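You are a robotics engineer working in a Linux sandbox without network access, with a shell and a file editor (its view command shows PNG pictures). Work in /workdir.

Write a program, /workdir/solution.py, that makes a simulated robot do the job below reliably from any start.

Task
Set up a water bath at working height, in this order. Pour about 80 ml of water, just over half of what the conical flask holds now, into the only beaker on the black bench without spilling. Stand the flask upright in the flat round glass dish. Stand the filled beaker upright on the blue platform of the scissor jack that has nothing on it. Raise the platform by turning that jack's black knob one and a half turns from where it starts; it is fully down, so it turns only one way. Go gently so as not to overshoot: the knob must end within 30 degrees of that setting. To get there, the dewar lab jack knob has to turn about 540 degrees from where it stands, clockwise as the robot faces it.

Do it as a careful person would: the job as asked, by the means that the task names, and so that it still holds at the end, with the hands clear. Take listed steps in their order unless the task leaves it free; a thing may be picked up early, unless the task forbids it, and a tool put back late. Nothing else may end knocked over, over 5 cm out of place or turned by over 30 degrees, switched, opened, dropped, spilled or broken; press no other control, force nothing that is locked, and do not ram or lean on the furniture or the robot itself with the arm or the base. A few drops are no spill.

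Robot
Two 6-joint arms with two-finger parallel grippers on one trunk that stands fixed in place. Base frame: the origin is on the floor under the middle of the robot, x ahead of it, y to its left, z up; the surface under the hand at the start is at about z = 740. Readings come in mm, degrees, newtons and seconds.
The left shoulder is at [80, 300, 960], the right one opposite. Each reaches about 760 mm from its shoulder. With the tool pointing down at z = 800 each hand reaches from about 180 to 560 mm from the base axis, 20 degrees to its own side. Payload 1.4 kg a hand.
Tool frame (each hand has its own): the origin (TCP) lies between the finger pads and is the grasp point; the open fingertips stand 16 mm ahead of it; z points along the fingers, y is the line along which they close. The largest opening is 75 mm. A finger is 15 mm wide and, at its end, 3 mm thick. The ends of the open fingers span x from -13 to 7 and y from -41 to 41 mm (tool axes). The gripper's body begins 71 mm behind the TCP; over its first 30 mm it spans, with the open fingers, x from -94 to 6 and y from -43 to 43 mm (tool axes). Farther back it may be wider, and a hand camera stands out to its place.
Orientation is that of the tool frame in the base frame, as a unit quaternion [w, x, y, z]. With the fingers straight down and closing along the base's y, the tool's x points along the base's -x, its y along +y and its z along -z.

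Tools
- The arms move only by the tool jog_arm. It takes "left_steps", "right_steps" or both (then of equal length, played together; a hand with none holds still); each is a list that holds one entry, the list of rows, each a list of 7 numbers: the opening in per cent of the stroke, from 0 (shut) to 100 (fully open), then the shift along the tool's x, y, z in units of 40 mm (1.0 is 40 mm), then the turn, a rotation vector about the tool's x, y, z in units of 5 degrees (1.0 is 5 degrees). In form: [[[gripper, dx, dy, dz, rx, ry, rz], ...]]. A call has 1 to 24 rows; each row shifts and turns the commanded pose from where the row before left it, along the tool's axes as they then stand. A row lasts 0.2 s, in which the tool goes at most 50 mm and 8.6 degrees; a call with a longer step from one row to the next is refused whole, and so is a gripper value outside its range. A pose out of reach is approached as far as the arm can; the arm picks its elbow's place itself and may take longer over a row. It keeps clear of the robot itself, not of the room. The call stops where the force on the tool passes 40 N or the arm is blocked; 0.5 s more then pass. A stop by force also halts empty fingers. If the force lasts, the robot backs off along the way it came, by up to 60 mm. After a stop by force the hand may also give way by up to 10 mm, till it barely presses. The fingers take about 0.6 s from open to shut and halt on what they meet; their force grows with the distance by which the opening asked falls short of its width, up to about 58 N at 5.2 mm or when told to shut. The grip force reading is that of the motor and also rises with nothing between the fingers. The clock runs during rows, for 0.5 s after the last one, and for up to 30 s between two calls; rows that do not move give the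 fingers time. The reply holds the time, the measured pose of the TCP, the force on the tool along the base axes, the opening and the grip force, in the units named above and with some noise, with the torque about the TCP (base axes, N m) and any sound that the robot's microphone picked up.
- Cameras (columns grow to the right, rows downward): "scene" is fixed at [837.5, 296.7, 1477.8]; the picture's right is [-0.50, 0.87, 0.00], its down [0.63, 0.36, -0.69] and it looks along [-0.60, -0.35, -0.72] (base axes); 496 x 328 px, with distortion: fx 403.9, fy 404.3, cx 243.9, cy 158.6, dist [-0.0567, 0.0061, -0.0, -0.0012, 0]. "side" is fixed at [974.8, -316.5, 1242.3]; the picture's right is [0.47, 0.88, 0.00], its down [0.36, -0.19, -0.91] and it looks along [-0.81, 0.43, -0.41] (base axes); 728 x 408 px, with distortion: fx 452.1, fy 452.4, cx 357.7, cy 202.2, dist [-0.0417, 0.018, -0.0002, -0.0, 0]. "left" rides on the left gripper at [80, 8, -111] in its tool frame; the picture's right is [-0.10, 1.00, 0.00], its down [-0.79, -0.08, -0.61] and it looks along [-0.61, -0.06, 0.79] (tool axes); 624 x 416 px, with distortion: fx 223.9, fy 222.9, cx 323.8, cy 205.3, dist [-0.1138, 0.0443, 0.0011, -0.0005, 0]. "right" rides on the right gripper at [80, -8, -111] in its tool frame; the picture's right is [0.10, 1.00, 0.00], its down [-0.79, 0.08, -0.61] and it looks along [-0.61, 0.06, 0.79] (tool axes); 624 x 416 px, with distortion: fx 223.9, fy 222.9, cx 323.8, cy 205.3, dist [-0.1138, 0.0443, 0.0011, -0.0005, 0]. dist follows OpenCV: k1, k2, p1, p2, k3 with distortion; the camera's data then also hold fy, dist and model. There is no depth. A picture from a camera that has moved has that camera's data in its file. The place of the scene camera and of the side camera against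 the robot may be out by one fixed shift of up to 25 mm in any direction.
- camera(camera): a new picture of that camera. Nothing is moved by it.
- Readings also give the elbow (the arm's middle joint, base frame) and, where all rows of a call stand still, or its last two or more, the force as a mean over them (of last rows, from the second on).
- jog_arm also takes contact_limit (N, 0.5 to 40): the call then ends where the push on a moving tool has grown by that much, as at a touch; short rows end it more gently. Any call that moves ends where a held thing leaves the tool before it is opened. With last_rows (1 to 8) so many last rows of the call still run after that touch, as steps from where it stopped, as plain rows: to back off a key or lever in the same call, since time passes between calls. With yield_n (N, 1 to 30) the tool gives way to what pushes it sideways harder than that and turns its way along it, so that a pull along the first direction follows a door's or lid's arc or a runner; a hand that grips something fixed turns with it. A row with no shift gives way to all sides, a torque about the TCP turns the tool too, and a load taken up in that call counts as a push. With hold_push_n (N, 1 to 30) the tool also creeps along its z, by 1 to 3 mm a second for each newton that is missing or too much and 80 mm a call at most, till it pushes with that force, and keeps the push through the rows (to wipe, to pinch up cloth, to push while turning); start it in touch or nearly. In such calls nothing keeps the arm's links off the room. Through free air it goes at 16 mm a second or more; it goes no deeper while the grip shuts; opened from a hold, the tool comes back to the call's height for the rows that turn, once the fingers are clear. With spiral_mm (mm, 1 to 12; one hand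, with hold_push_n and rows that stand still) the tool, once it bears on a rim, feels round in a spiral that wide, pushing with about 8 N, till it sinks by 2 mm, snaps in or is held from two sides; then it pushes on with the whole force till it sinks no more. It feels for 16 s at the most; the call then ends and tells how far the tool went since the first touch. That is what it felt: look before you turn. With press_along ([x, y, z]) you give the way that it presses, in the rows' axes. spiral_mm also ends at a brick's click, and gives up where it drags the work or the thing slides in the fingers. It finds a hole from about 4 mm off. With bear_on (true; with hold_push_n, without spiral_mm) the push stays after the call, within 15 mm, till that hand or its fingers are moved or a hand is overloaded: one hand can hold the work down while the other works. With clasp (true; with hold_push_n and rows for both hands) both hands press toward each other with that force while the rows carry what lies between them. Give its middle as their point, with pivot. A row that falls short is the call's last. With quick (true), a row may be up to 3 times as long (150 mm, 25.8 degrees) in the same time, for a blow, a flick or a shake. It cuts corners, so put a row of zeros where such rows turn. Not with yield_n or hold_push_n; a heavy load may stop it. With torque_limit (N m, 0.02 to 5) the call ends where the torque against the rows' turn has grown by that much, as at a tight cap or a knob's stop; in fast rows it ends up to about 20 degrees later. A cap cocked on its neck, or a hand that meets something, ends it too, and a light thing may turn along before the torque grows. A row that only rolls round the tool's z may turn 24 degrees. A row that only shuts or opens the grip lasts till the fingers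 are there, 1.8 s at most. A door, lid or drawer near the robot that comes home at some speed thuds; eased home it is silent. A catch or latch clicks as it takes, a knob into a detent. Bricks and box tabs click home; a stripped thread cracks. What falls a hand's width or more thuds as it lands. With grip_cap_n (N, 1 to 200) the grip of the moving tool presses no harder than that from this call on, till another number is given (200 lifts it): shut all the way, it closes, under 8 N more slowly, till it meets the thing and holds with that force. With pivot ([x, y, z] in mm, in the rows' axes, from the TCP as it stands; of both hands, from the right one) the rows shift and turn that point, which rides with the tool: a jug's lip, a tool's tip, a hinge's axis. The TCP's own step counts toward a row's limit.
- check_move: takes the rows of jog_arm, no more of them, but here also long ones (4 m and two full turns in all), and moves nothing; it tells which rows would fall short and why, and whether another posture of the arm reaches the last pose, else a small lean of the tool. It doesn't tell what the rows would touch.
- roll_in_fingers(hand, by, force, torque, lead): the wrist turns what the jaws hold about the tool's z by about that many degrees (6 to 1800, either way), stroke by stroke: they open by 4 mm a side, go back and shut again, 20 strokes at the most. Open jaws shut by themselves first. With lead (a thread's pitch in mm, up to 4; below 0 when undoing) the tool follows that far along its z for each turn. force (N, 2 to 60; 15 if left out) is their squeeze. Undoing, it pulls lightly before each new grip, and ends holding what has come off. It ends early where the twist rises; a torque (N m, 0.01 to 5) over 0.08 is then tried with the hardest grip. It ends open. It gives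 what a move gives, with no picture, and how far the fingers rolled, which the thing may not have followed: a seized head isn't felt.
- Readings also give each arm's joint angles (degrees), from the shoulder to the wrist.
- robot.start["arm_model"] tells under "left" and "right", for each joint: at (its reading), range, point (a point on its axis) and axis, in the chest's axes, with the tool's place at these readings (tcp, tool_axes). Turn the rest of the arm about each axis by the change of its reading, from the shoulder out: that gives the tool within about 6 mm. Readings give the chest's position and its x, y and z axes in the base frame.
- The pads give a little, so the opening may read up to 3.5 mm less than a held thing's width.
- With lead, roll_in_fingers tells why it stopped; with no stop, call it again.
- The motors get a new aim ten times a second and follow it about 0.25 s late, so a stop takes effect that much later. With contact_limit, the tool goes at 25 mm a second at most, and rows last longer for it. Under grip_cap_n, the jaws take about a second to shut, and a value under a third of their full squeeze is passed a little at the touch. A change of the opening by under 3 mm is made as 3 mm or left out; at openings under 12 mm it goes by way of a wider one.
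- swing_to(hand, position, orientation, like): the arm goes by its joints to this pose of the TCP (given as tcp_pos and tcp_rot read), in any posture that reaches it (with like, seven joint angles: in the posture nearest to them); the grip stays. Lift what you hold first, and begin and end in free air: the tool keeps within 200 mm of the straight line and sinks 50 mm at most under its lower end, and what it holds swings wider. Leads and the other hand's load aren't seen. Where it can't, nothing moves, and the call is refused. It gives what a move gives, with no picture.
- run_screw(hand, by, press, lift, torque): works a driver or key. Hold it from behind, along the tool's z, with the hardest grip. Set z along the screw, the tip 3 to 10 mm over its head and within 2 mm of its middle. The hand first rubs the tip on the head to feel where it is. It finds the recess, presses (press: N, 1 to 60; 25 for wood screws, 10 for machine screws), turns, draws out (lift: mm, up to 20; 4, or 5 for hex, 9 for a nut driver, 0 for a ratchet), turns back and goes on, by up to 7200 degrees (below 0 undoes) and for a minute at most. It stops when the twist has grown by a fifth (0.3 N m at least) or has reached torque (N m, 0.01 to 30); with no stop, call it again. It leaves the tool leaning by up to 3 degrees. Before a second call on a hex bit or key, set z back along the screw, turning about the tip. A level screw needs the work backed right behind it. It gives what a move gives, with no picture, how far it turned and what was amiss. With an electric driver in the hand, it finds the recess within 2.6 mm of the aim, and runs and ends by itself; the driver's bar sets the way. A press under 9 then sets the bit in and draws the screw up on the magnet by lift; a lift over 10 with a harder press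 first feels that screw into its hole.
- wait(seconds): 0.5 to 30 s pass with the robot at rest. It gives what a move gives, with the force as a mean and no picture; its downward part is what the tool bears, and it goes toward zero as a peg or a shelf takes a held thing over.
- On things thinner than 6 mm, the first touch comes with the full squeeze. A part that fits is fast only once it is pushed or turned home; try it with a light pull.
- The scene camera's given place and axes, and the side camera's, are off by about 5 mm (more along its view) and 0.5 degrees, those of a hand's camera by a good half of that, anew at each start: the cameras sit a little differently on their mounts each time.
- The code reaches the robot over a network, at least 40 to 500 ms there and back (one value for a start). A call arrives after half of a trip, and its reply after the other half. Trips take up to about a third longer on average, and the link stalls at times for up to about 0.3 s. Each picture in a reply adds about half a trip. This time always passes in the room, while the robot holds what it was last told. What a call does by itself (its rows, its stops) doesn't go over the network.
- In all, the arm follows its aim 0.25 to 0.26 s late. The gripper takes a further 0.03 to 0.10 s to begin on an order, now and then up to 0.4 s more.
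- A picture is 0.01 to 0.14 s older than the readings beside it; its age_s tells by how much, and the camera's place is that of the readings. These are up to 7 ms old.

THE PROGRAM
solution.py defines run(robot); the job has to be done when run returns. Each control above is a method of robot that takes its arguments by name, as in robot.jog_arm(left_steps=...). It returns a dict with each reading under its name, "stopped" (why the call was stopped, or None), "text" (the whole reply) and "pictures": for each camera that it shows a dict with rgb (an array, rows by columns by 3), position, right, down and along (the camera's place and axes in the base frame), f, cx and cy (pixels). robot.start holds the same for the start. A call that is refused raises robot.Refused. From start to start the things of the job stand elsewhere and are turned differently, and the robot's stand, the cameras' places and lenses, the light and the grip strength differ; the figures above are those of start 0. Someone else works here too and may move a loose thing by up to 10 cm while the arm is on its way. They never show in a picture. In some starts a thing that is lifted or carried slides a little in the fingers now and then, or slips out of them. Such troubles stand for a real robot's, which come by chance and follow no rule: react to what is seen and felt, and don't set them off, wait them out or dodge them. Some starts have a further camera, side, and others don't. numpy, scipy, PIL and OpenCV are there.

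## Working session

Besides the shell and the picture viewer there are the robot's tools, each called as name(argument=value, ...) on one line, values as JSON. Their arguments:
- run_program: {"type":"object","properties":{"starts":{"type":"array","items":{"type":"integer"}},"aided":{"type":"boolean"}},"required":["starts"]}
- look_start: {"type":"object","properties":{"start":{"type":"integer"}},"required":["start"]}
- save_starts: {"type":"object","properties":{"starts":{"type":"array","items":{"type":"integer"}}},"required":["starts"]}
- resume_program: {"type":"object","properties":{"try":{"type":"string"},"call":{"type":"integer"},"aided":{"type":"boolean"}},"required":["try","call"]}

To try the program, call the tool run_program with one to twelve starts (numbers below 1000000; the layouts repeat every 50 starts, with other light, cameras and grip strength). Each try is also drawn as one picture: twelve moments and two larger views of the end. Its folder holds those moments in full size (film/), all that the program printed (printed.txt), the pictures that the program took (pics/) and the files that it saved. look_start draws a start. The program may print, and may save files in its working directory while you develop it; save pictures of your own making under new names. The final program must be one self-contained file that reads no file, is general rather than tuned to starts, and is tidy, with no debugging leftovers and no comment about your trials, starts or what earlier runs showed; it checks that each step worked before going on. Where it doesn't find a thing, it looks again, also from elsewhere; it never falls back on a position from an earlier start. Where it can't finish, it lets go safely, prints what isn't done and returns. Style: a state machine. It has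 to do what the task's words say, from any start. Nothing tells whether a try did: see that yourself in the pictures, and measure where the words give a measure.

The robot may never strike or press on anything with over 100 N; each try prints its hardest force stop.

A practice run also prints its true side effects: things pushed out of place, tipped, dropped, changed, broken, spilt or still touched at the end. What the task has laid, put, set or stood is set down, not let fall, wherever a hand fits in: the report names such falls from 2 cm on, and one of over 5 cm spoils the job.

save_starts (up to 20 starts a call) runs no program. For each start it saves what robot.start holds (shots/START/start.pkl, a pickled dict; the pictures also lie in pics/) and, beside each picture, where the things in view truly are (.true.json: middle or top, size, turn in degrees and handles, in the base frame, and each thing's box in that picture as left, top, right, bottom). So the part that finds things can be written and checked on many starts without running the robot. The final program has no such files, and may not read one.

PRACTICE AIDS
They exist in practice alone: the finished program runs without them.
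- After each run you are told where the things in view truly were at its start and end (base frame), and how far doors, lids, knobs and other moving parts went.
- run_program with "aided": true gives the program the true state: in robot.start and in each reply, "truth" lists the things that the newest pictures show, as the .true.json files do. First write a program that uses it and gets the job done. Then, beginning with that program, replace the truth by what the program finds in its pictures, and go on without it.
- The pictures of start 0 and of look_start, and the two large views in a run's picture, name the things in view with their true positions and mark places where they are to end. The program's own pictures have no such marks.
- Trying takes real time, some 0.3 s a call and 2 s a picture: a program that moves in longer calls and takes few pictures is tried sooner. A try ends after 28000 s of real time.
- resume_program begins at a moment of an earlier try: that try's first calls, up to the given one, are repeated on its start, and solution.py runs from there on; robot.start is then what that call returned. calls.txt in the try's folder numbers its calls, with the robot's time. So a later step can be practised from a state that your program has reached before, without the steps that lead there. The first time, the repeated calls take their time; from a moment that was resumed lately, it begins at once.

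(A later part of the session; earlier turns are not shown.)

```bash
cd /workdir; cat src/p8_hands.py; cat dev/e10.py; cat dev/e9.py; cat dev/trace.py; cat dev/devlib.py
```

```text
# ---------------------------------------------------------------- handling the glassware

GRIP_HEIGHT, GRIP_WIDTH = {FLASK: 117.0, BEAKER: 50.0}, {FLASK: 35.5, BEAKER: 69.0}
AZIMUTHS = sorted(range(-110, 111, 10), key=abs)
SIGHT_DIP = 32.0  # with flatter fingers the camera does not show the foot of a held thing
ON_RIM, IN_DISH = 14.0, 11.5  # the flask's foot is as wide as the dish, and sinks into it only this little
TO_THE_BEAD = 26.0  # a flask that slides through the fingers is caught by its bead


def nominal_grasp(thing, dip):
    """The thing's pose in the tool's axes, with the fingers `dip` degrees below level; its own x is where they head."""
    return invert((GRIP_HEIGHT[thing] * UP, tool_axes(0, dip)))


def dip_of(grasp):
    return -np.arcsin(grasp[1][2, 2]) / DEG


def holding(place, az, grasp, axes=np.eye(3)):
    """The tool's pose when what it holds is at a place, upright unless `axes` lean, and the fingers head to `az`."""
    return compose((place, axes @ rot_z(az)), invert(grasp))


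def backed_off(pose, distance):
    return moved(pose, -distance * pose[1][:, 2])


def sighting(grip, grasp, distance=75.0):
    """A pose short of a grip, with the fingers dipped so far that the camera shows the whole thing."""
    p, R = backed_off(grip, distance)
    return p, R @ rot_y(max(10.0, 43 - dip_of(grasp)))


class Hands(Rig):
    """Takes things and stands them down."""

    def plan_grip(self, hand, thing, place, grasp, axes=np.eye(3)):
        """From which azimuth the hand can take the thing at a place, or leave it there: (azimuth, margin)."""
        bearing = azimuth(place - arm_root(hand))
        there = [other for other, known in self.places.items() if other is thing or apart(known, place) < 25]

        def poses_of(az):
            pose = holding(place, az, grasp, axes)
            return pose, backed_off(pose, 75), moved(pose, 30 * UP), sighting(pose, grasp), sighting(pose, grasp, 48)

        return self.best(hand, [bearing + a for a in AZIMUTHS], poses_of, self.room(hand, there, PARKED), plenty=20)

    def plan_transfer(self, thing, goals, hands, dips):
        """The first hand, dip and goal with room to take the thing from its place to there, else the roomiest."""
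        best = (None, 2.0)
        for hand, dip in itertools.product(hands, dips):
            grasp = nominal_grasp(thing, dip)
            at_start = self.plan_grip(hand, thing, self.places[thing], grasp, self.axes_of(thing))[1]
            for goal in goals if at_start > best[1] else ():
                margin = min(at_start, self.plan_grip(hand, thing, goal, grasp)[1])
                if margin >= 12:
                    return hand, dip, goal
                if margin > best[1]:
                    best = ((hand, dip, goal), margin)
        if best[0] is None:
            raise Trouble("there is no room to move the %s" % thing.name)
        return best[0]

    def spare_places(self, hand, thing, grasp, near, needed):
        """Free places on the bench where the hand can leave the thing with this margin, the nearest first."""
        spots = self.jack.to_base(plan_grid((-50, 0), 300, 20, BENCH).reshape(-1, 3))
        gaps = self.room(hand, [thing], PARKED).gaps(np.c_[spots + 20 * UP, np.full(len(spots), thing.radius)], False)
        spots = spots[(gaps > 30) & (self.jack.to_own(spots)[:, 0] > BENCH_EDGE + 50)]
        return (spot for spot in sorted(spots, key=lambda spot: apart(spot, near))
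                if self.plan_grip(hand, thing, spot, grasp)[1] > needed)

    def close_in(self, hand, thing, grasp):
        """Brings the open fingers round a thing, looking as it goes. Returns the azimuth to which they head."""
        arm = self.arms[hand]
        for _ in range(5):
            known, axes = self.places[thing], self.axes_of(thing)
            az, margin = self.plan_grip(hand, thing, known, grasp, axes)
            if margin < 2:
                raise Trouble("the %s cannot be gripped where it stands" % thing.name)
            self.go(hand, sighting(holding(known, az, grasp, axes), grasp))
            place = self.spot(thing, arm.look())
            hidden = place is None
            place = self.places[thing] = self.locate(thing, hand) if hidden else place
            if np.linalg.norm(place - known) > 7:
                continue
            if hidden:
                self.go(hand, sighting(holding(place, az, grasp, axes), grasp))
            arm.move(sighting(holding(place, az, grasp, axes), grasp, 48), 10)
            nearer, match = (place, 1.0) if hidden else thing.refine([arm.look()], place, axes)
            if match > 0.6 * thing.threshold and apart(nearer, place) < 4:
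                self.places[thing] = (place + nearer) / 2
                grip = holding(self.places[thing], az, grasp, axes)
                arm.move(backed_off(grip, 35), 8)
                arm.settle(tolerance=2, tries=2)
                arm.move(grip, 7)
                arm.settle(tolerance=2, tries=2)
                return az
            arm.move(sighting(holding(place, az, grasp, axes), grasp), 10)
        raise Trouble("the %s does not stay in place" % thing.name)

    def take(self, hand, thing, dip, mass):
        """Grips a thing and lifts it clear."""
        arm, grasp = self.arms[hand], nominal_grasp(thing, dip)
        arm.grip(75)
        az = self.close_in(hand, thing, grasp)
        arm.grip(0, rows=2)
        if abs(arm.width - GRIP_WIDTH[thing]) > 5:
            raise Trouble("the fingers missed the %s" % thing.name)
        arm.thing, arm.taken_from, arm.held_width = thing, self.places.pop(thing), arm.width
        place, axes = compose(invert(arm.pose), (arm.taken_from, self.axes_of(thing) @ rot_z(az)))
        arm.grasp = (place * [1, 0, 1], rot_y(turn_of(axes @ grasp[1].T)[1]) @ grasp[1])
        self.leans.pop(thing, None)
        arm.target = arm.joints(arm.pose)
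        arm.bear(mass)
        arm.move(holding(arm.taken_from + 28 * UP, az, arm.grasp), 8)
        self.check_grip(hand)

    def follow_load(self, hand):
        """Looks how the held thing lies in the fingers now. Returns the picture, and whether it has slid down."""
        arm = self.arms[hand]
        view = arm.look()
        if arm.width < arm.held_width - 7:
            raise Trouble("the %s has slipped out" % arm.thing.name)
        whole = dip_of(arm.grasp) > SIGHT_DIP
        shape, pivots = HELD_FLASK if arm.thing is FLASK else arm.thing, range(-12, 13, 2) if whole else (-3, 0, 3)
        kept, lower = (fit_in_hand(shape, view, arm.pose, arm.grasp, pivots, slides, (-1, 0, 1), 1.2)
                       for slides in (np.arange(-6, 8, 1.5), np.arange(-36, -11, 1.5)))
        slid = lower[0] > max(kept[0] + 0.07, 0.65 * shape.threshold)
        if arm.thing is FLASK and arm.width > arm.held_width + 1.2:
            slid, arm.grasp = True, (arm.grasp[0] - TO_THE_BEAD * arm.grasp[1][:, 2], arm.grasp[1])
        elif slid:
            arm.grasp = lower[1]
        elif whole and arm.thing is FLASK:
            match, grasp = fit_in_hand(FLASK, view, arm.pose, arm.grasp, np.arange(-16, 16.1, 0.5), [0], np.arange(-3, 3.1, 0.5), 0.8)
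            arm.grasp = grasp if match > FLASK.threshold else arm.grasp
        elif whole and kept[0] > shape.threshold and abs(dip_of(kept[1]) - dip_of(arm.grasp)) > 5:
            arm.grasp = kept[1]
        arm.held_width = arm.width
        return view, slid

    def check_grip(self, hand):
        """Makes sure that the thing is still held as it was taken. Returns the picture."""
        view, slid = self.follow_load(hand)
        if slid:
            raise Trouble("the %s has slid in the fingers" % self.arms[hand].thing.name)
        return view

    def bring(self, hand, place, height):
        """Carries the held thing to hang upright over a place. Returns the azimuth to which the fingers head."""
        arm = self.arms[hand]
        az, margin = self.plan_grip(hand, arm.thing, place, arm.grasp)
        if margin < 0:
            raise Trouble("the %s cannot be set down there" % arm.thing.name)
        self.carry(hand, holding(place + height * UP, az, arm.grasp))
        return az

    def touch_down(self, hand, place, az):
        """Lowers the held thing toward a place in small steps. Returns the height at which it stops following, or None."""
        arm = self.arms[hand]
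        arm.move(holding(place + 6 * UP, az, arm.grasp), 3)
        for _ in range(8):
            before = arm.load_pose[0][2]
            arm.lead(between(arm.aim, moved(arm.aim, -3 * UP), 1.6, 1))
            if before - arm.load_pose[0][2] < 1.2 and arm.pose[0][2] > arm.aim[0][2] + 2:
                return arm.load_pose[0][2]
        return None

    def lower(self, hand, place):
        """Lowers the held thing upright onto a place. Returns whether it came all the way down."""
        arm = self.arms[hand]
        foot, axes = arm.load_pose
        if apart(foot, place) < 15 and foot[2] < place[2] + 12:
            az = azimuth(axes[:, 0])
        else:
            az = self.bring(hand, place, 28)
            self.follow_load(hand)
            arm.move(holding(place + 18 * UP, az, arm.grasp), 6)
            arm.settle(tolerance=2.5, tries=3)
        self.touch_down(hand, place, az)
        return arm.load_pose[0][2] < place[2] + 11

    def stand(self, hand, place):
        """Sets the held thing down at a place; if something is in the way there, at a spare place on the bench."""
        arm = self.arms[hand]
        if not self.lower(hand, place) and place[2] == BENCH:
            arm.move(moved(arm.aim, 35 * UP), 8)
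            spare = (spot for spot in self.spare_places(hand, arm.thing, arm.grasp, place, 9) if apart(spot, place) > 110)
            place = next(spare, place)
            self.lower(hand, place)
        self.let_go(hand, place)

    def put_back(self, hand, suits=lambda place: True):
        """Stands the held thing on the bench: where it came from, or else on the nearest spare place that suits."""
        arm = self.arms[hand]
        places = itertools.chain([arm.taken_from] if arm.taken_from[2] == BENCH else [],
                                 self.spare_places(hand, arm.thing, arm.grasp, arm.taken_from, 6))
        self.stand(hand, next(filter(suits, places), arm.taken_from))

    def let_go(self, hand, place):
        """Hands the weight over to the support, opens the fingers and draws them away."""
        arm = self.arms[hand]
        arm.relax()
        self.places[arm.thing], arm.thing = place, None
        arm.grip(75, rows=2)
        arm.move(backed_off(arm.aim, 75), 8)

    def free_hand(self, hand):
        """After trouble: stands down what the hand still holds, or else opens it and draws it back."""
        arm = self.arms[hand]
        arm.rest(2)
        if arm.thing is not None and arm.width > arm.held_width - 7:
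            arm.regain_step()
            return self.put_back(hand)
        if arm.thing is not None:
            self.places[arm.thing], arm.thing = self.landing(arm.load_pose[0]), None
            arm.bear(0.0)
        if arm.opening < 100 or self.room(hand).clearance(arm, arm.q, arm.width) < 5:
            arm.grip(34 if self.at_the_knob(hand) else 75, rows=2)
            arm.move(backed_off(arm.aim, 60), 8)
        arm.regain_step()

    def landing(self, point):
        """Where a thing comes to stand that leaves the fingers at this point."""
        if (abs(self.jack.to_own(point)[:2]) < PLATE_HALF + 15).all():
            return at_height(point, PLATE_TOP)
        return at_height(point, BENCH + IN_DISH * (DISH in self.places and apart(point, self.places[DISH]) < 20))

    def at_the_knob(self, hand):
        return np.linalg.norm(self.jack.to_own(self.arms[hand].pose[0]) - [KNOB_X, 0, KNOB_Z]) < 66
_read=LevelGauge.millilitres
BROKE=[]
def own(s,v):
    j=JOB[0];j.arms[j.pourer].glance();r=_read(s,v)
    if MODE[0]==1 and r>25 and not BROKE:
        BROKE.append(1);j.poured=r;raise Trouble('injected')
    return r
LevelGauge.millilitres=own
MODE=[0]
def run(robot):
    global POURING_DIPS
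    J=truth(robot.start,'dewar lab jack top');MODE[0]=int(J['top'][0]>560)
    if MODE[0]==0: POURING_DIPS=(38,)
    job=JOB[0]=Job(Spy(robot))
    try:
        del job.open_steps[1:]
        job.run();print('mode',MODE,'gauge',job.poured)
    finally: finish(job)
_read=LevelGauge.millilitres
def own(s,v):
    j=JOB[0];j.arms[j.pourer].glance();return _read(s,v)
LevelGauge.millilitres=own
def run(robot):
    job=JOB[0]=Job(Spy(robot))
    try:
        del job.open_steps[1:]
        job.run();print('gauge',job.poured)
    finally: finish(job)
import traceback,functools
TRACE=[];JOB=[None]
def tr(*a): TRACE.append('  '*TAG[0].count('/')+'%.0f '%LAST[0].get('time_s',0)+' '.join(map(str,a)))
def tv(name,key):
    for r in [LAST[0]]+QLOG[::-1][:30]:
        for t in r.get('truth') or []:
            if t['name']==name: return t.get(key)
def traced(cls,name,show=True):
    f=getattr(cls,name)
    @functools.wraps(f)
    def g(self,*a,**k):
        old=TAG[0];TAG[0]=(old+'/' if old else '')+name
        try:
            r=f(self,*a,**k)
            if show: tr(name,[getattr(x,'name',x) for x in a if isinstance(x,(str,Glass,int))],'->',getattr(r,'__name__',r if not isinstance(r,View) else ''),note(self,name))
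            return r
        except Exception as e:
            tr(name,'!!',repr(e));raise
        finally: TAG[0]=old
    setattr(cls,name,g)
def note(job,name):
    if name=='read_knob': return 'KNOB sum %.1f truth %s'%(job.turned,tv('dewar lab jack knob','now'))
    if name=='survey': return {k.name:v.round(1).tolist() for k,v in job.places.items()}
    if name=='let_go': return [(n[:7],tv(n,'centre'),tv(n,'tilt')) for k,n in NAMES]
    if name in('take','check_grip'): return [(a.width,round(dip_of(a.grasp),1)) for a in job.arms.values() if a.thing]
    return ''
for n in 'prepare survey locate spot arrange pour fill put_flask_back stand_flask check_flask stand_beaker turn_knob take stand let_go read_knob plan_strokes check_grip recover free_hand withdraw seat_flask aim_at_dish touch_down lower check_beaker'.split(): traced(Job,n)
for n in 'find_jack plan_pour plan_watch carry stroke close_in tip_to'.split(): traced(Job,n,False)
_ml=LevelGauge.millilitres
def millilitres(s,v):
    r=_ml(s,v);a=JOB[0].arms[JOB[0].pourer];tr('ML %.1f floor %.2f tilt %.1f true %s'%(r,s.floor,np.arccos(a.load_pose[1][2,2])/DEG,tv('conical flask','tilt')));return r
LevelGauge.millilitres=millilitres
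_fit=fit_in_hand
def fit_in_hand(thing,view,tool,grasp,*a):
    m,g=_fit(thing,view,tool,grasp,*a);tr('FIT',thing.name,'foot shift',((g[0]-grasp[0])@grasp[1]).round(1),'ddip %.1f m %.2f'%(dip_of(g)-dip_of(grasp),m),'true tilt',tv(dict(NAMES)[thing.name],'tilt'));return m,g
_lp=lobe_phase
def lobe_phase(*a):
    r=_lp(*a);tr('lobes %.0f m %.2f'%r);return r
_fl=Glass.fit_lean
def fl(s,*a):
    r=_fl(s,*a);tr('LEAN m %.2f'%r[0],r[1],r[2],'true',tv('conical flask','tilt'));return r
Glass.fit_lean=fl
def finish(job):
    dump(job);open('trace.txt','w').write('\n'.join(TRACE)+'\n')


import pickle,time
LOG=[];LAST=[{}];QLOG=[];LAST=[{}];TAG=['']
np.set_printoptions(precision=2,suppress=True,linewidth=170)
_look=Arm.glance
def look(self,*a,**k):
    v=_look(self,*a,**k);c=copy.copy(v);c.layers={};c.free=np.packbits(c.free);c.rgb=cv2.imencode('.png',c.rgb)[1];LOG.append(dict(tag=TAG[0],v=c,truth=LAST[0].get('truth'),t=LAST[0]['time_s'],pose=self.pose,width=self.width,grasp=self.grasp if self.thing else None,thing=self.thing and self.thing.name));return v
Arm.glance=look
_look2=Arm.look
def look2(self,*a,**k):
    v=_look2(self,*a,**k);l=LOG[-1];l['v'].p,l['v'].R,l['v'].slack=v.p,v.R,v.slack;l['pose']=self.pose;j=self.calibration.jack;l['jack']=j and (*j.origin[:2],j.yaw);return v
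Arm.look=look2
_send=Arm._send
def send(self,commands,**k):
    r=_send(self,commands,**k)
    QLOG.append(dict(tag=TAG[0],hand=self.hand,cmd=inverse(self.hand,self.command),q=self.q,target=self.target,dir=self.direction,sag=self.sag,n=len(commands),force=self.force,t=self.reply['time_s'],width=self.width,truth=self.reply.get('truth'),pose=self.pose,stopped=r,grasp=self.grasp if self.thing else None,mass=self.mass,aim=self.aim,gf=self.reply.get(self.hand+'_gripper_force')));return r
Arm._send=send
def dump(rig):
    out=[]
    for l in LOG:
        out.append({**l,'v':l['v'].__dict__})
    j=rig.jack
    pickle.dump(dict(views=out,q=QLOG,jack=(*j.origin[:2],j.yaw),errors=rig.calibration.errors),open('log.pkl','wb'))
NAMES=(('flask','conical flask'),('beaker','lab beaker'),('dish','petri dish'))
def truth(r,name): return next((t for t in r.get('truth',[]) if t['name']==name),None)
def true_jack(robot):
    J=truth(robot.start,'dewar lab jack top');return Jack(J['top'][0],J['top'][1],J['yaw']+90)
def true_places(rig,r):
    tj=true_jack(rig.robot);o={}
    for k,n in NAMES:
        t=truth(r,n)
        if t: o[k]=at_height(rig.jack.to_base(tj.to_own(np.array(t['centre'])+(2*heading(t['yaw']) if k=='beaker' else 0))),BENCH)
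    return o
def tell(rig,tag,h='right'):
    a=rig.arms[h];r=a.reply;o=[]
    for t in r.get('truth',[]):
        if t['name'] in('conical flask','lab beaker','petri dish'): o.append((t['name'][:7],t['centre'],t['tilt']))
        if t['name']=='dewar lab jack knob': o.append(('knob',t['now']))
    print(tag,'t',r['time_s'],'err',a.pose[0]-a.aim[0],'dq',a.q-a.target,'w',a.width,'F',a.force,o)
class Spy:
    def __init__(s,r): s.r=r;s.start=r.start;s.Refused=r.Refused
    def __getattr__(s,n):
        f=getattr(s.r,n)
        def g(**k):
            r=f(**k);LAST[0]={**LAST[0],**r};return r
        return g
```

```bash
cd /workdir; cat src/p5_arm.py src/p7_rig.py
```

```text
# ---------------------------------------------------------------- moving an arm

class Trouble(Exception):
    """A step did not work."""


class Arm:
    """Moves one hand to true poses, allowing for the calibration and for the lag and sag of its soft joints."""

    STIFFNESS = np.array([80.0, 80, 80, 10, 10, 10])

    def __init__(self, robot, hand, calibration):
        self.robot, self.hand, self.calibration = robot, hand, calibration
        self.opening = 100.0
        self.sag, self.direction = np.zeros(6), np.zeros(6)
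        self.thing, self.grasp, self.taken_from, self.mass, self.held_width = None, None, None, 0.0, 0.0
        self.read(robot.start)
        self.command, self.target, self.in_step = self.reading, self.q, True

    def read(self, reply):
        w, x, y, z = reply[self.hand + "_tcp_rot"]
        self.reading = (np.array(reply[self.hand + "_tcp_pos"], float), Rotation.from_quat([x, y, z, w]).as_matrix())
        self.q = np.delete(np.array(reply[self.hand + "_joint angles"], float), 2)
        self.width = float(reply[self.hand + "_grip_width"])
        self.force = np.array(reply.get(self.hand + "_mean force", reply[self.hand + "_contact_force"]), float)
        self.reply = reply

    @property
    def pose(self):
        """Where the tool truly is."""
        p0, R0 = forward(self.hand, self.q)
        p, R = self.calibration.true_pose(self.hand, self.q)
        return p + R @ R0.T @ (self.reading[0] - p0), R @ R0.T @ self.reading[1]

    @property
    def load_pose(self):
        """Where the held thing truly is."""
        return compose(self.pose, self.grasp)

    @property
    def load_balls(self):
        return None if self.thing is None else balls_at(self.thing.balls(), self.grasp)

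    @property
    def aim(self):
        """The true pose that the tool was last sent to."""
        return self.calibration.true_pose(self.hand, self.target)

    def joints(self, pose):
        q = self.calibration.joints_for(self.hand, pose)
        if joint_margin(q) < -6:
            raise Trouble("a pose is out of the %s arm's reach" % self.hand)
        return np.clip(q, JOINT_LOW + 1, JOINT_HIGH - 1)

    def lag(self, q):
        """Degrees by which friction holds each joint back; the shoulder's grows with the reach."""
        reach = np.hypot(*(forward(self.hand, q)[0] - arm_root(self.hand))[:2])
        return np.array([0.18, max(0.2, (reach - 90) / 480), 0.42, 0.27, 0.25, 0.27])

    def droop(self, q):
        """Degrees by which the load pulls each joint off its command."""
        if not self.mass:
            return np.zeros(6)
        centre = (self.grasp[0] + 45 * self.grasp[1][:, 2], np.eye(3))
        heights = np.array([compose(forward(self.hand, q + d), centre)[0][2] for d in np.vstack([np.zeros(6), np.eye(6)])])
        return -9.81e-3 * self.mass * (heights[1:] - heights[0]) / DEG ** 2 / self.STIFFNESS

    def _command_for(self, q):
        moving = abs(q - self.target) > 0.04
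        self.direction = np.where(moving, np.sign(q - self.target), self.direction)
        self.target = q
        command = q + self.sag + self.lag(q) * self.direction - self.droop(q)
        return forward(self.hand, np.clip(command, JOINT_LOW + 0.3, JOINT_HIGH - 0.3))

    def _send(self, commands, **options):
        """Plays commanded poses as rows. Returns why the robot stopped, or None."""
        rows, last = [], self.command
        for command in commands:
            for p, R in between(last, command, 48, 8.4):
                rows.append([self.opening, *(last[1].T @ (p - last[0]) / 40), *(turn_of(last[1].T @ R) / 5)])
                last = (p, R)
        self.command = last
        for k in range(0, len(rows), 24):
            steps = [[[float(x) for x in row] for row in rows[k:k + 24]]]
            self.read(self.robot.jog_arm(**{self.hand + "_steps": steps}, **options))
            stop = self.reply["stopped"] or ("out of reach" if "hand out of reach" in self.reply["text"] else None)
            if stop:
                self.command, self.target, self.direction = self.reading, self.q, np.zeros(6)
                self.in_step = False
                return stop
        return None

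    def regain_step(self):
        """After a stop the robot's commanded pose is known only roughly; an absolute move makes it exact again."""
        if self.in_step:
            return
        x, y, z, w = Rotation.from_matrix(self.command[1]).as_quat()
        try:
            self.read(self.robot.swing_to(hand=self.hand, position=self.command[0].tolist(), orientation=[w, x, y, z],
                                          like=np.insert(self.q, 2, 0).tolist()))
            self.in_step = not self.reply["stopped"]
        except self.robot.Refused:
            pass

    def lead(self, poses):
        """One row for each true pose."""
        stop = self.follow_joints([self.joints(pose) for pose in poses])
        if stop:
            raise Trouble("the %s arm was stopped: %s" % (self.hand, stop))

    def follow_joints(self, path, **options):
        return self._send([self._command_for(q) for q in path], **options)

    def move(self, pose, step=20.0, angle=5.0):
        """Straight line to a true pose."""
        self.lead(smooth([self.aim, pose], step, angle))

    def rest(self, rows=2, **options):
        return self._send([self.command] * rows, **options)

    def bear(self, mass):
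        """Takes up a weight (kg), or hands it over to what the thing stands on, without moving the tool."""
        commands, sag = [], self.sag
        for share, self.mass in zip(np.linspace(1, 0, 6), np.linspace(self.mass, mass, 6)):
            self.sag, self.direction = sag * share, self.direction * share
            commands.append(self._command_for(self.target))
        return self._send(commands[1:])

    def relax(self):
        """Stops pressing and bearing: commands the pose that the tool has."""
        self.sag, self.direction, self.mass = np.zeros(6), np.zeros(6), 0.0
        self.target = self.joints(self.pose)
        return self._send(between(self.command, self._command_for(self.target), 3, 1))

    def grip(self, width, rows=1, **options):
        self.opening = float(np.clip(width / 0.75, 0, 100))
        return self.rest(rows, **options)

    def settle(self, pose=None, tolerance=1.0, tries=5):
        """Works the joints through their friction until the tool is at the pose. Returns the error left, in mm."""
        pose = self.aim if pose is None else pose
        goal = self.joints(pose)
        for attempt in range(tries + 1):
            p, R = self.pose
            error = np.linalg.norm(p - pose[0]) + 1.0 * np.linalg.norm(turn_of(R.T @ pose[1]))
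            if error < tolerance or attempt == tries:
                return error
            miss = goal - self.joints(self.pose)
            wanted = abs(miss) > 0.06
            self.sag = self.sag + wanted * (miss - (goal - self.target))
            self.direction = np.where(wanted, np.sign(miss), self.direction)
            self.target = np.where(wanted, goal, self.target)
            self._send([self._command_for(self.target)] * 2)

    def glance(self):
        """A picture from the hand's camera, placed by the calibration as it stands."""
        view = View(self.hand, self.robot.camera(camera=self.hand)["pictures"][self.hand])
        view.joints = self.q
        view.hide_hand(self.width)
        self.calibration.place(view)
        return view

    def look(self, spread=0.3):
        """A picture taken at rest; where it shows the jack, it also improves the calibration."""
        self.rest(2)
        view = self.glance()
        self.calibration.add(view, spread)
        return view


# ---------------------------------------------------------------- both arms in the room

PARKED = np.array([-8.0, 0, 85, 60, 90, 0])
SURVEY_VIEWS = (((-70, 230, -30, 58, 330), (-150, 320, 0, 62, 290), (-70, 230, 25, 55, 330)),
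                ((20, 220, 0, 55, 280), (-170, 120, 0, 60, 280), (-120, 420, 0, 62, 280)))
OTHER = {"left": "right", "right": "left"}
JACK_VIEWS = ((0, 52, 320), (-45, 58, 290), (35, 50, 335), (-20, 65, 300), (15, 45, 360))


class Rig:
    """The two arms, what is known of the bench, and the moves and looks that the steps are made of."""

    def __init__(self, robot):
        self.robot = robot
        self.calibration = Calibration()
        self.arms = {hand: Arm(robot, hand, self.calibration) for hand in SIDE}
        self.places, self.leans = {}, {}
        self.rough_jack, self.ceiling = None, 925.0

    @property
    def jack(self):
        return self.calibration.jack or self.rough_jack

    def axes_of(self, thing):
        return turn(self.leans.get(thing, np.zeros(3)))

    def room(self, hand, without=(), other=None):
        """What this hand must keep clear of; `other` stands in for the other arm's joint angles."""
        neighbour = self.arms[OTHER[hand]]
        posts = [(place, radius, place[2] + top) for thing, place in self.places.items() if thing not in without
                 for radius, top in thing.posts]
        if other is None or neighbour.thing is not None:
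            other = neighbour.q
        balls = arm_balls(neighbour, other, neighbour.width)
        if neighbour.thing is not None:
            balls = np.vstack([balls, balls_at(neighbour.thing.balls(), neighbour.load_pose)])
        return Room(self.jack, posts, balls, self.ceiling)

    def go(self, hand, pose):
        """Takes an empty hand to a pose by a free way; the other arm makes room if it must."""
        arm = self.arms[hand]
        q = arm.joints(pose)
        if self.room(hand).arm_gaps(arm_balls(arm, q)).min() < 15:
            self.park(OTHER[hand])
        path = find_route(arm, q, self.room(hand))
        if path is None and self.park(OTHER[hand]):
            path = find_route(arm, q, self.room(hand))
        if path is None:
            raise Trouble("the %s arm has no free way" % hand)
        arm.sag = np.zeros(6)
        if arm.follow_joints(path):
            raise Trouble("the %s arm was stopped on its way" % hand)

    def park(self, hand):
        """Draws an empty arm back out of the way. Returns whether it moved."""
        arm = self.arms[hand]
        if arm.thing is not None or abs(arm.target - PARKED).max() < 1:
            return False
        path = find_route(arm, PARKED, self.room(hand))
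        if path is None:
            return False
        arm.sag = np.zeros(6)
        arm.follow_joints(path)
        arm.regain_step()
        return True

    def viewpoint(self, hand, point, az, elevation, distance, above=22.0, room=None):
        """The free pose nearest to the wanted one from which the hand's camera sees a point, or None."""
        room = room or self.room(hand, other=PARKED)
        options = sorted(itertools.product((0, -10, 10, -20, 20, -35, 35, -50, 50), (0, -6, 6, -13, 13, 20),
                                           (0, -20, 20, -40, 40), (0, 40)),
                         key=lambda o: abs(o[0]) + 2 * abs(o[1]) + abs(o[2]) / 4 + o[3] / 2)
        for more_az, more_elevation, roll, more_distance in options:
            pose = look_pose(hand, point, az + more_az, elevation + more_elevation, distance + more_distance, above, roll)
            q = self.calibration.joints_for(hand, pose)
            eye = pose[0] + pose[1] @ CAMERA_PLACE[hand]
            if joint_margin(q) > 5 and room.clearance(self.arms[hand], q) > 15 and not room.hides(eye, point):
                return pose
        return None

    def look_at(self, hand, point, swing, elevation, distance, spread=0.3):
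        """A picture of a point, taken `swing` degrees off the line from the shoulder, inward if positive."""
        az = azimuth(point - arm_root(hand)) + swing * SIDE[hand]
        pose = self.viewpoint(hand, point, az, elevation, distance)
        if pose is None:
            return None
        self.go(hand, pose)
        return self.arms[hand].look(spread)

    def find_jack(self):
        """Finds the jack and calibrates both arms against it."""
        for arm in self.arms.values():
            arm.grip(75)
            arm.move(moved(arm.aim, max(0.0, 960 - arm.aim[0][2]) * UP))
        first = [View(name, picture) for name, picture in self.robot.start["pictures"].items()]
        for view in first:
            if view.name in SIDE:
                view.hide_hand(75)
        self.rough_jack = find_platform(first, (540, 0), 300)[0]
        self.calibration.jack = None
        if not any(self.sight_jack(hand) for hand in ("right", "left")):
            raise Trouble("the empty scissor jack was not found")
        for hand in ("right", "left"):
            self.calibrate(hand)

    def sight_jack(self, hand):
        """Looks for the platform with one hand, and tells by its sides' lengths which way the jack faces."""
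        for spot in (self.rough_jack.origin, (540, 0), (540, -200), (540, 200)):
            view = self.look_at(hand, at_height(spot, PLATE_TOP), 0, 52, 320)
            jack, share = find_platform([view], spot, 260) if view else (None, 0)
            if share > 0.6:
                break
        else:
            return False
        self.rough_jack = jack
        views = [view] + [self.look_at(hand, at_height(jack.origin, PLATE_TOP), *way) for way in JACK_VIEWS[1:3]]
        trials = []
        for yaw in (jack.yaw - 90, jack.yaw, jack.yaw + 90):
            if abs(yaw) < 70:
                trial = Calibration(Jack(*jack.origin[:2], yaw))
                for view in filter(None, views):
                    trial.add(copy.deepcopy(view), 1.3 if len(trial.views) < 2 else 0.5)
                trials.append(trial)
        best = max(trials, key=Calibration.merit)
        if len(best.views) >= 2:
            vars(self.calibration).update(vars(best))
        return self.calibration.jack is not None

    def calibrate(self, hand):
        for way in JACK_VIEWS:
            count = sum(view.name == hand for view in self.calibration.views)
            if count >= 3:
                return
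            self.look_at(hand, at_height(self.jack.origin, PLATE_TOP), *way, spread=1.3 if count < 2 else 0.5)
        if sum(view.name == hand for view in self.calibration.views) < 2:
            raise Trouble("the %s camera could not be aligned with the jack" % hand)

    def free_places(self, thing, centre, half, cell, unsure=(), ruled_out=()):
        """Places on the bench round `centre` where the thing could be standing."""
        places = plan_grid(centre, half, cell, BENCH).reshape(-1, 3)
        room = Room(self.jack, [(place, other.radius, BENCH + 50) for other, place in self.places.items()
                                if other not in (thing, *unsure) and place[2] < BENCH + 20]
                    + [(place, 0, BENCH + 50) for place in ruled_out])
        gap = room.gaps(np.c_[places + 6 * UP, np.zeros(len(places))], bench=False)
        own = self.jack.to_own(places)
        return places[(gap > thing.radius - 12) & (own[:, 0] > BENCH_EDGE) & (own[:, 0] < 190) & (abs(own[:, 1]) < 520)]

    def search(self, thing, views, places):
        """The best of these places for a thing, and its match. Taller glassware is masked, as its rings mislead."""
        poses = {other: (place, self.axes_of(other)) for other, place in self.places.items()}
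        poses.update({arm.thing: arm.load_pose for arm in self.arms.values() if arm.thing is not None})
        views = [copy.copy(view) for view in views if view is not None]
        for view, other in itertools.product(views, poses):
            if other.height > thing.height:
                other.hide_in(view, poses[other])
        return thing.search(views, places.reshape(-1, 3), self.axes_of(thing))

    def spot(self, thing, view):
        """Where one picture shows the thing near its last known place, or None."""
        known = self.places[thing]
        places = self.free_places(thing, known, 125, 3.0) if known[2] == BENCH else plan_grid(known, 60, 3.0, known[2])
        place, match = self.search(thing, [view], places)
        return place if match > thing.threshold else None

    def survey(self, things, ruled_out=()):
        """Searches the work area for these things from more and more viewpoints, in the end on the platform too."""
        missing, views = list(things), {hand: [] for hand in SIDE}
        self.ceiling = 890.0
        for ways in SURVEY_VIEWS:
            for hand in SIDE:
                for ahead, aside, *way in ways:
                    views[hand].append(self.look_at(hand, self.jack.to_base([ahead, aside * SIDE[hand], BENCH]), *way))
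                self.park(hand)
            for thing in list(missing):
                areas = [(hand, self.free_places(thing, self.jack.to_base([-30, 250 * side, 0]), 300, 4.0, missing, ruled_out))
                         for hand, side in SIDE.items()]
                if ways is SURVEY_VIEWS[-1]:
                    areas += [(hand, self.jack.to_base(plan_grid((0, 0), 100, 4.0, PLATE_TOP))) for hand in SIDE]
                self.leans.pop(thing, None)
                place, match = max((self.search(thing, views[hand], places) for hand, places in areas), key=lambda found: found[1])
                if match > thing.threshold:
                    self.places[thing] = place
                    missing.remove(thing)
            if not missing:
                self.ceiling = None
                return
        raise Trouble("not found: the " + ", the ".join(thing.name for thing in missing))

    def locate(self, thing, hand):
        """Looks at a thing from close by until two looks in a row agree on where it stands."""
        last, ruled_out = self.places.get(thing), []
        for attempt in range(3):
            if attempt or thing not in self.places:
                self.survey([thing], ruled_out)
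            for swing in (0, -30, 25):
                view = self.look_at(hand, self.places[thing] + 0.3 * thing.height * UP, swing, 52, 260)
                place = view and self.spot(thing, view)
                if place is not None:
                    self.places[thing] = place
                    if last is not None and np.linalg.norm(place - last) < 7:
                        return place
                    last = place
            ruled_out.append(self.places[thing])
        raise Trouble("the %s could not be located" % thing.name)

    def margin(self, hand, poses, room, opening=75.0, load=None, enough=-90.0):
        """The least of joint margin (degrees) and clearance (mm) over these poses; stops early below `enough`."""
        least = np.inf
        for pose in poses:
            q = self.calibration.joints_for(hand, pose)
            least = min(least, joint_margin(q))
            if least > enough:
                least = min(least, room.clearance(self.arms[hand], q, opening, load))
            if least <= enough:
                break
        return least

    def best(self, hand, options, poses_of, room, opening=75.0, load=None, plenty=25.0):
        """The first of the options with plenty of margin, else the one with the most: (option, margin)."""
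        best = (None, -20.0)
        for option in options:
            margin = self.margin(hand, poses_of(option), room, opening, load, best[1])
            if margin > best[1]:
                best = (option, margin)
            if margin >= plenty:
                break
        return best

    def carry(self, hand, goal):
        """Takes the held thing to a tool pose in free air: up as far as needed, round the shoulder, and down."""
        arm, root = self.arms[hand], arm_root(hand)
        start = arm.aim

        def route(height, inward):
            ends = [(at_height(p, max(p[2], height)), R) for p, R in (start, goal)]
            bearings, radii = zip(*((azimuth(p - root), np.hypot(*(p - root)[:2])) for p, _ in ends))
            turning = [rot_z(-bearing) @ R for bearing, (_, R) in zip(bearings, ends)]
            swing, twist = wrap(bearings[1] - bearings[0]), turn_of(turning[1] @ turning[0].T)
            across = [(at_height(root + (np.interp(t, (0, 1), radii) - inward * np.sin(np.pi * t)) * heading(bearings[0] + swing * t),
                                 np.interp(t, (0, 1), (ends[0][0][2], ends[1][0][2]))),
                       rot_z(bearings[0] + swing * t) @ turn(twist * t) @ turning[0]) for t in np.linspace(0, 1, 13)]
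            return [start, *across, goal]

        def poses_of(option):
            stations = route(*option)
            return [pose for a, b in zip(stations, stations[1:]) for pose in between(a, b, 25, 8)]

        lowest = max(start[0][2], goal[0][2])
        options = [(lowest + up, inward) for up in (0, 30, 60, 100, 140) for inward in (0, 50, -50, 100, -100)]
        for enough in (6.0, 0.0):
            room = self.room(hand)
            wanted = min(15.0, self.margin(hand, (start, goal), room, arm.width, arm.load_balls) - 1)
            option, margin = self.best(hand, options, poses_of, room, arm.width, arm.load_balls, wanted)
            if margin >= min(wanted, enough) and margin > -12:
                return arm.lead(smooth(route(*option), 14, 3))
            self.park(OTHER[hand])
        raise Trouble("there is no free way for the %s" % arm.thing.name)
```

```bash
cd /workdir; cat dev/pf.py dev/sum.py dev/sunk.py dev/load.py; cat dev/dry.py dev/dry_extra.py; ls dev runs | head -200
```

```text
exec(open('/workdir/dev/load.py').read())
A=dict(p=[],u=[])
for d in sorted(sum([glob.glob('/workdir/runs/%s_start*'%r) for r in '032 033 034 035 036 037'.split()],[])):
    d=os.path.basename(d);D=logs(d)
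    for l in [l for l in D['views'] if l['thing']=='flask' and 'pour' in l['tag']]:
        if np.arccos(compose(l['pose'],l['grasp'])[1][2,2])/DEG<40: continue
        g=l['grasp'];piv=dip_of(g)>30;g=compose((np.zeros(3),rot_y(dip_of(g)-15)),g)
        k,s=(fit_in_hand(MOUTH,l['v'],l['pose'],g,pv,np.arange(-6,7,1.),(-1,0,1),0.8) for pv in (range(-9,7,3),range(-39,-14,3)))
        k2,s2=(fit_in_hand(HELD_FLASK,l['v'],l['pose'],g,pv,np.arange(-6,7,1.5),(-1,0,1),1.2) for pv in (range(-9,7,3),range(-39,-14,3)))
        A['p' if piv else 'u'].append((s[0]-k[0],s2[0]-k2[0],dip_of(s[1]),dip_of(s2[1]),k[0],s[0]))
for k,v in A.items():
    v=np.array(v);v=np.c_[v,v[:,0]+v[:,1]];print(k,len(v));print(np.percentile(v,[0,5,50,95,100],axis=0))
import sys,glob,re
for run in sys.argv[1:]:
  for d in sorted(glob.glob('/workdir/runs/%s_start*'%run)):
    try: L=open(d+'/trace.txt').read().split('\n')
    except OSError: print(d,'no trace');continue
    ml=[l.split() for l in L if ' ML ' in l]
    print(d.split('/')[-1],'ML last',[m[2] for m in ml[-3:]],'max true tilt',max([int(m[8]) for m in ml if m[8]!='None'] or [0]),'first water',next((m[8] for m in ml if float(m[2])>0),None),'floor',ml and ml[0][4])
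    kn=[re.findall(r'sum (\S+) truth (\S+)',l)[0] for l in L if 'KNOB' in l]
    print('   knob err',[round(float(a)-float(b)) for a,b in kn if b!='None'],'minmatch',min([float(l.split()[-1]) for l in L if ' lobes ' in l] or [0]))
    for l in L:
        if ('!!' in l and not l.startswith(' ')) or 'LEAN' in l: print('   ',l.strip()[:200])
exec(open('/workdir/dev/load.py').read())
for run in sys.argv[1:]:
  for d in sorted(glob.glob('runs/%s_start*'%run)):
    if not os.path.exists(d+'/log.pkl'): continue
    D=pickle.load(open(d+'/log.pkl','rb'));Q=[r for r in D['q'] if 'pour' in r['tag'] and r['grasp'] is not None]
    F=[r for r in Q if 'fill' in r['tag']]
    if not F: continue
    def gap(r):
        t=[t for t in r['truth'] or [] if t['name']=='conical flask']
        R=compose(r['pose'],r['grasp'])[1];return round(np.arccos(R[2,2])/DEG-t[0]['tilt']) if t else None
    r=F[0];R=compose(r['pose'],r['grasp'])[1];down=-R[2];spin=np.arctan2(down[1],down[0])/DEG
    g=[gap(r) for r in F]
    print(d[5:],r['hand'][0],'gf',r['gf'],'w',r['width'],'dip %.0f h %.1f spin %.0f'%(dip_of(r['grasp']),invert(r['grasp'])[0][2],spin),'gap',g[:1],g[len(g)//3],max(x for x in g if x is not None) if any(x is not None for x in g) else None)
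import sys,pickle,json,glob,os,time
sys.path.insert(0,'/workdir')
from mont import mont
for f in sorted(glob.glob('/workdir/src/p*.py')): exec(compile(open(f).read(),f,'exec'))
np.set_printoptions(precision=2,suppress=True,linewidth=170)
def start_truth(s):
    T={}
    for f in glob.glob(f'/workdir/shots/{s%50}/pics/*.true.json'):
        for t in json.load(open(f))['things']: T.setdefault(t['name'],t)
    return T
def bgr(v,g=.7): return (255*(v.rgb[:,:,::-1]/255.)**g).astype(np.uint8)
def logs(run):
    if isinstance(run,int): run=os.path.basename(glob.glob(f'/workdir/runs/{run:03d}_*')[0])
    D=pickle.load(open(f'/workdir/runs/{run}/log.pkl','rb'))
    L=D if isinstance(D,list) else D['views']
    for l in L:
        v=View.__new__(View);v.__dict__.update(l['v']);l['v']=v
        if v.rgb.ndim<3: v.rgb=cv2.imdecode(v.rgb,1);v.free=np.unpackbits(v.free).reshape(v.rgb.shape[:2])>0
    if isinstance(D,list): return L
    D['jack']=Jack(*D['jack']);D['start']=int(run.split('start')[1]);return D
def tru(s,jack):
    T=start_truth(s);J=T['dewar lab jack top'];tj=Jack(J['top'][0],J['top'][1],J['yaw']+90)
    return {k:at_height(jack.to_base(tj.to_own(np.array(T[n]['centre'])+(2*heading(T[n]['yaw']) if k=='beaker' else 0))),BENCH) for k,n in (('flask','conical flask'),('beaker','lab beaker'),('dish','petri dish'))}
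def rect(v,o,ex,ey,xr,yr,sc,g=.7):
    X,Y=np.meshgrid(np.arange(*xr,1/sc),np.arange(yr[1],yr[0],-1/sc));uv=v.project(o+X[...,None]*ex+Y[...,None]*ey).astype(np.float32)
    im=cv2.remap(bgr(v,g),uv[...,0],uv[...,1],cv2.INTER_CUBIC)
    for x in range(int(np.ceil(xr[0]/10))*10,int(xr[1]),10): cv2.line(im,(int((x-xr[0])*sc),0),(int((x-xr[0])*sc),12),(0,255,0));cv2.putText(im,str(x),(int((x-xr[0])*sc)-8,24),0,.35,(0,255,0))
    for y in range(int(np.ceil(yr[0]/10))*10,int(yr[1]),10): cv2.line(im,(0,int((yr[1]-y)*sc)),(12,int((yr[1]-y)*sc)),(0,255,0));cv2.putText(im,str(y),(14,int((yr[1]-y)*sc)+4),0,.35,(0,255,0))
    return im
GL={'flask':FLASK,'beaker':BEAKER,'dish':DISH}
def tru_at(D,l):
    T=start_truth(D['start']);J=T['dewar lab jack top'];tj=Jack(J['top'][0],J['top'][1],J['yaw']+90);o=tru(D['start'],D['jack'])
    for r in D['q']:
        if r['t']>l['t']: break
        for t in r['truth'] or []:
            for k,n in (('flask','conical flask'),('beaker','lab beaker'),('dish','petri dish')):
                if t['name']==n: o[k]=D['jack'].to_base(tj.to_own(np.array(t['centre'])+(2*heading(t['yaw']) if k=='beaker' else 0)))-UP*{'flask':72.4,'beaker':47.4,'dish':7}[k]
    return o
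def draw(v,g,p,axes=np.eye(3),im=None,col=(0,255,0),sc=1):
    im=cv2.resize(bgr(v),None,fx=sc,fy=sc,interpolation=cv2.INTER_CUBIC) if im is None else im
    P,_=g.outline(((v.p-p)@axes)[None])
    for u in v.project(P[0]@axes.T+p): cv2.circle(im,tuple(((u+.5)*sc).astype(int).tolist()),1 if sc>1 else 0,col,-1)
    return im
"""Offline dry run of the state machine: ideal arms, ideal perception."""
exec(open('/workdir/dev/load.py').read())
import traceback
class FakeRobot:
    class Refused(Exception): pass
    def __init__(s):
        s.start={}
        for h in SIDE:
            s.start.update({h+'_tcp_rot':[0,0,1,0],h+'_tcp_pos':[395,300*SIDE[h],886],h+'_joint angles':[0,26.7,0,93,60.3,90,0],h+'_grip_width':75,h+'_contact_force':[0,0,0]})
    def wait(s,seconds): W['t']+=seconds
W={}
class FakeView:
    def __init__(s,arm):
        p,R=arm.pose;s.name=arm.hand;s.p=p+R@CAMERA_PLACE[arm.hand];s.R=R@CAMERA_AXES[arm.hand]
def audit(arm,q):
    job=W['job'];posts=[(p,r-(3 if t is BEAKER else 0),p[2]+top) for t,p in W['at'].items() if t is not arm.thing and t not in W['skip'] for r,top in t.posts]
    o=job.arms[OTHER[arm.hand]]
    b=arm_balls(arm,q,arm.width)
    room=Room(job.jack,posts);gi=10+room.gaps(b[10:]).argmin();g=room.gaps(b[10:]).min();ga=Room(job.jack,other_arm=arm_balls(o,o.q,o.width)).arm_gaps(b).min()+15
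    for k,v in(('body',g),('arms',ga),('joint',joint_margin(q))):
        if v<W['min'].get(k,(99,))[0]: W['min'][k]=(round(v),sys._getframe(3).f_code.co_name+'<'+sys._getframe(4).f_code.co_name+'<'+W['state']+(' b%d %s'%(gi,job.jack.to_own(b[gi,:3]).round()) if k=='body' else ''))
def follow(s,path,**o):
    for q in path:
        if len(path)>1: audit(s,q)
        s.target=q
    s.q=s.target;s.reading=s.command=forward(s.hand,s.q);W['t']+=.2*len(path)+.9
    if s.thing is FLASK:
        t=np.arccos(min(1,s.load_pose[1][2,2]))/DEG;W['ml']=max(W['ml'],W['fill']-np.interp(t,(76,79,82,85,88,91,97),(197,166,134,103,74,47,10)))
Arm.follow_joints=follow
def send(s,c,**o):
    W['t']+=.2*len(c)+.9;s.q=s.target;s.reading=forward(s.hand,s.q);s.width=s.opening*.75
    if s.opening==0:
        near=[t for t,p in W['at'].items() if np.linalg.norm((p-s.pose[0])[:2])<32 and t in GRIP_WIDTH]
        s.width=GRIP_WIDTH[s.thing or near[0]] if s.thing or near else 15
Arm._send=send
def look(s,spread=0): W['t']+=1.9;W['looks']+=1;return FakeView(s)
Arm.look=Arm.glance=look
def find_jack(s): s.calibration.jack=W['jack']
Rig.find_jack=find_jack
def search(s,views,places,axes=None):
    p=W['at'][s];ok=len(places) and np.linalg.norm(places-p,axis=1).min()<6
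    return (p.copy(),1.0) if ok else (p,0.)
Glass.search=search
Glass.refine=lambda s,v,p,a=None:(W['at'][s].copy(),1.)
_let=Job.let_go
def let_go(s,hand,*a):
    t=s.arms[hand].thing;W['at'][t]=a[0];W['n_'+t.name]=W.get('n_'+t.name,0)+1;return _let(s,hand,*a)
Job.let_go=let_go
exec(open('/workdir/dev/dry_extra.py').read())
def layout(s):
    T=start_truth(s);J=T['dewar lab jack top'];j=Jack(J['top'][0],J['top'][1],J['yaw']+90);return j,tru(s,j)
def dry(s,jitter=0,seed=0):
    j,P=layout(s);rng=np.random.default_rng(seed*100+s)
    W.clear();W.update(jack=j,at={GL[k]:p for k,p in P.items()},t=0,looks=0,ml=0,fill=145,min={},skip=(),state='',note=[])
    job=W['job']=Job(FakeRobot())
    if jitter:
        job.calibration.jack=j;job.places=dict(W['at']);t=list(GL.values())[rng.integers(3)]
        c=job.free_places(t,W['at'][t],100,5);d=np.linalg.norm(c-W['at'][t],axis=1)
        room=Room(j,[(p,o.radius,800) for o,p in W['at'].items() if o is not t]);g=room.gaps(np.c_[c+6*UP,0*d],False)
        c=c[(d>50)&(d<100)&(g>t.radius+jitter)&(j.to_own(c)[:,0]>BENCH_EDGE+t.radius-20)]
        if len(c): W['at'][t]=c[rng.integers(len(c))];W['note'].append((t.name,j.to_own(W['at'][t])[:2].round().tolist()))
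        job.places={}
    for h in SIDE: job.calibration.errors[h][:6]=rng.normal(0,1,6)*Calibration.SPREAD[:6]*(seed>0)
    state=job.prepare;t0=time.time();seq=[]
    try:
        while state and len(seq)<35: W['state']=state.__name__;seq.append(W['state']);state=state()
        r='ok' if state is None else 'LOOP'
    except Trouble as e: r='FAIL %s: %s @%s'%(W['state'],e,'/'.join(f.name for f in traceback.extract_tb(e.__traceback__)[2:]))
    return '%d %s t=%.0f cpu=%.0f looks=%d ml=%.0f moves=%s %s %s'%(s,r,W['t'],time.time()-t0,W['looks'],W['ml'],W.get('n_beaker',0),W['min'],W['note']+[W.get('kv')])
if __name__=='__main__':
    from multiprocessing import Pool
    S=eval(sys.argv[1]);jit=int(sys.argv[2]) if len(sys.argv)>2 else 0;seed=int(sys.argv[3]) if len(sys.argv)>3 else 0
    with Pool(2) as p:
        R=p.starmap(dry,[(s,jit,seed) for s in S],1)
    import re
    for r in R:
        if len(S)<6 or ' ok ' not in r or min(map(int,re.findall(r"\((-?\d+), '",r)))<0: print(r)
    print('ok',sum(' ok ' in r for r in R),'of',len(R),'moved',[r.split()[0] for r in R if 'moves=1' not in r],'knob views',sorted(int(a) for r in R for a in re.findall(r"t', (\d+)\)\]",r)),'cpu max',max(int(re.search('cpu=(\\d+)',r)[1]) for r in R),'t max',max(int(re.search(' t=(\\d+)',r)[1]) for r in R))
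LevelGauge.__init__=lambda s,v,p,d:None
LevelGauge.millilitres=lambda s,v:W['ml']
def fit_in_hand(thing,view,tool,grasp,*a): return 1.,grasp
Glass.fit_lean=lambda s,v,p:(1.1,p,np.zeros(3))
def touch_down(s,hand,place,az):
    a=s.arms[hand];a.move(holding(place,az,a.grasp),3);return place[2]
Hands.touch_down=touch_down
def lobe_phase(view,jack,h):
    W['kv']=(view.name,int(np.arccos(unit(jack.to_base([KNOB_FACE,0,h])-view.p)@jack.R[:,0])/DEG));return W['job'].turned%(360/7),1.
if os.environ.get('LEAN'):
    def fit_lean(s,v,p):
        W['nl']=W.get('nl',0)+1
        return 1.1,p,(12*heading(np.random.uniform(0,360)) if W['nl']<3 else np.zeros(3))
    Glass.fit_lean=fit_lean
    _cf=Job.check_flask
    def check_flask(s):
        try: return _cf(s)
        except Trouble: return s.recover
    Job.check_flask=check_flask
Glass.hide_in=lambda *a:None
dev:
cal0.pkl
cal1.pkl
cam.py
devlib.py
devlib_old.py
dry.py
dry_extra.py
e1.py
e10.py
e2.py
e3.py
e4.py
e5.py
e6.py
e7.py
e8.py
e9.py
ed.py
f.py
f1.py
f2.py
f3.py
g1.py
h1.py
h2.py
h3.py
h4.py
h5.py
h6.py
jk.py
k.py
k1.py
k2.py
k3.py
kin.py
load.py
log.py
pf.py
pv.py
q.py
q2.py
q3.py
s.py
slip.py
sp.py
src_013
src_020
src_025
src_027
src_031
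src_032
src_035
sum.py
sunk.py
t1.py
t10.py
t11.py
t12.py
t13.py
t14.py
t15.py
t16.py
t17.py
t18.py
t19.py
t2.py
t20.py
t21.py
t22.py
t23.py
t24.py
t25.py
t26.py
t27.py
t28.py
t29.py
t3.py
t30.py
t4.py
t5.py
t6.py
t7.py
t8.py
t9.py
tmp.py
trace.py
w.py
z.py

runs:
004_start0
005_start0
005_start6
006_start2
007_start2
008_start0
008_start15
008_start20
008_start27
008_start4
008_start9
009_start9
010_start0
010_start15
010_start20
010_start27
010_start33
010_start4
010_start47
010_start9
011_start2
012_start2
013_start0
013_start1
013_start2
014_start2
014_start6
015_start2
015_start6
016_start2
017_start6
017_start9
018_start0
018_start1
018_start3
019_start0
019_start9
020_start2
020_start4
020_start6
021_start19
021_start4
021_start6
022_start27
022_start4
022_start6
023_start2
023_start27
023_start31
024_start2
024_start27
024_start31
025_start13
025_start2
025_start27
026_start2
026_start31
027_start2
027_start31
028_start27
028_start31
028_start5
029_start27
029_start31
029_start5
030_start102
030_start105
030_start131
031_start102
031_start105
031_start131
032_start108
032_start115
032_start127
032_start137
033_start110
033_start111
033_start112
033_start127
034_start113
034_start114
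034_start116
034_start117
035_start118
035_start119
035_start120
035_start121
035_start122
035_start123
036_start116
036_start119
036_start121
036_start127
037_start110
037_start111
037_start114
037_start118
```

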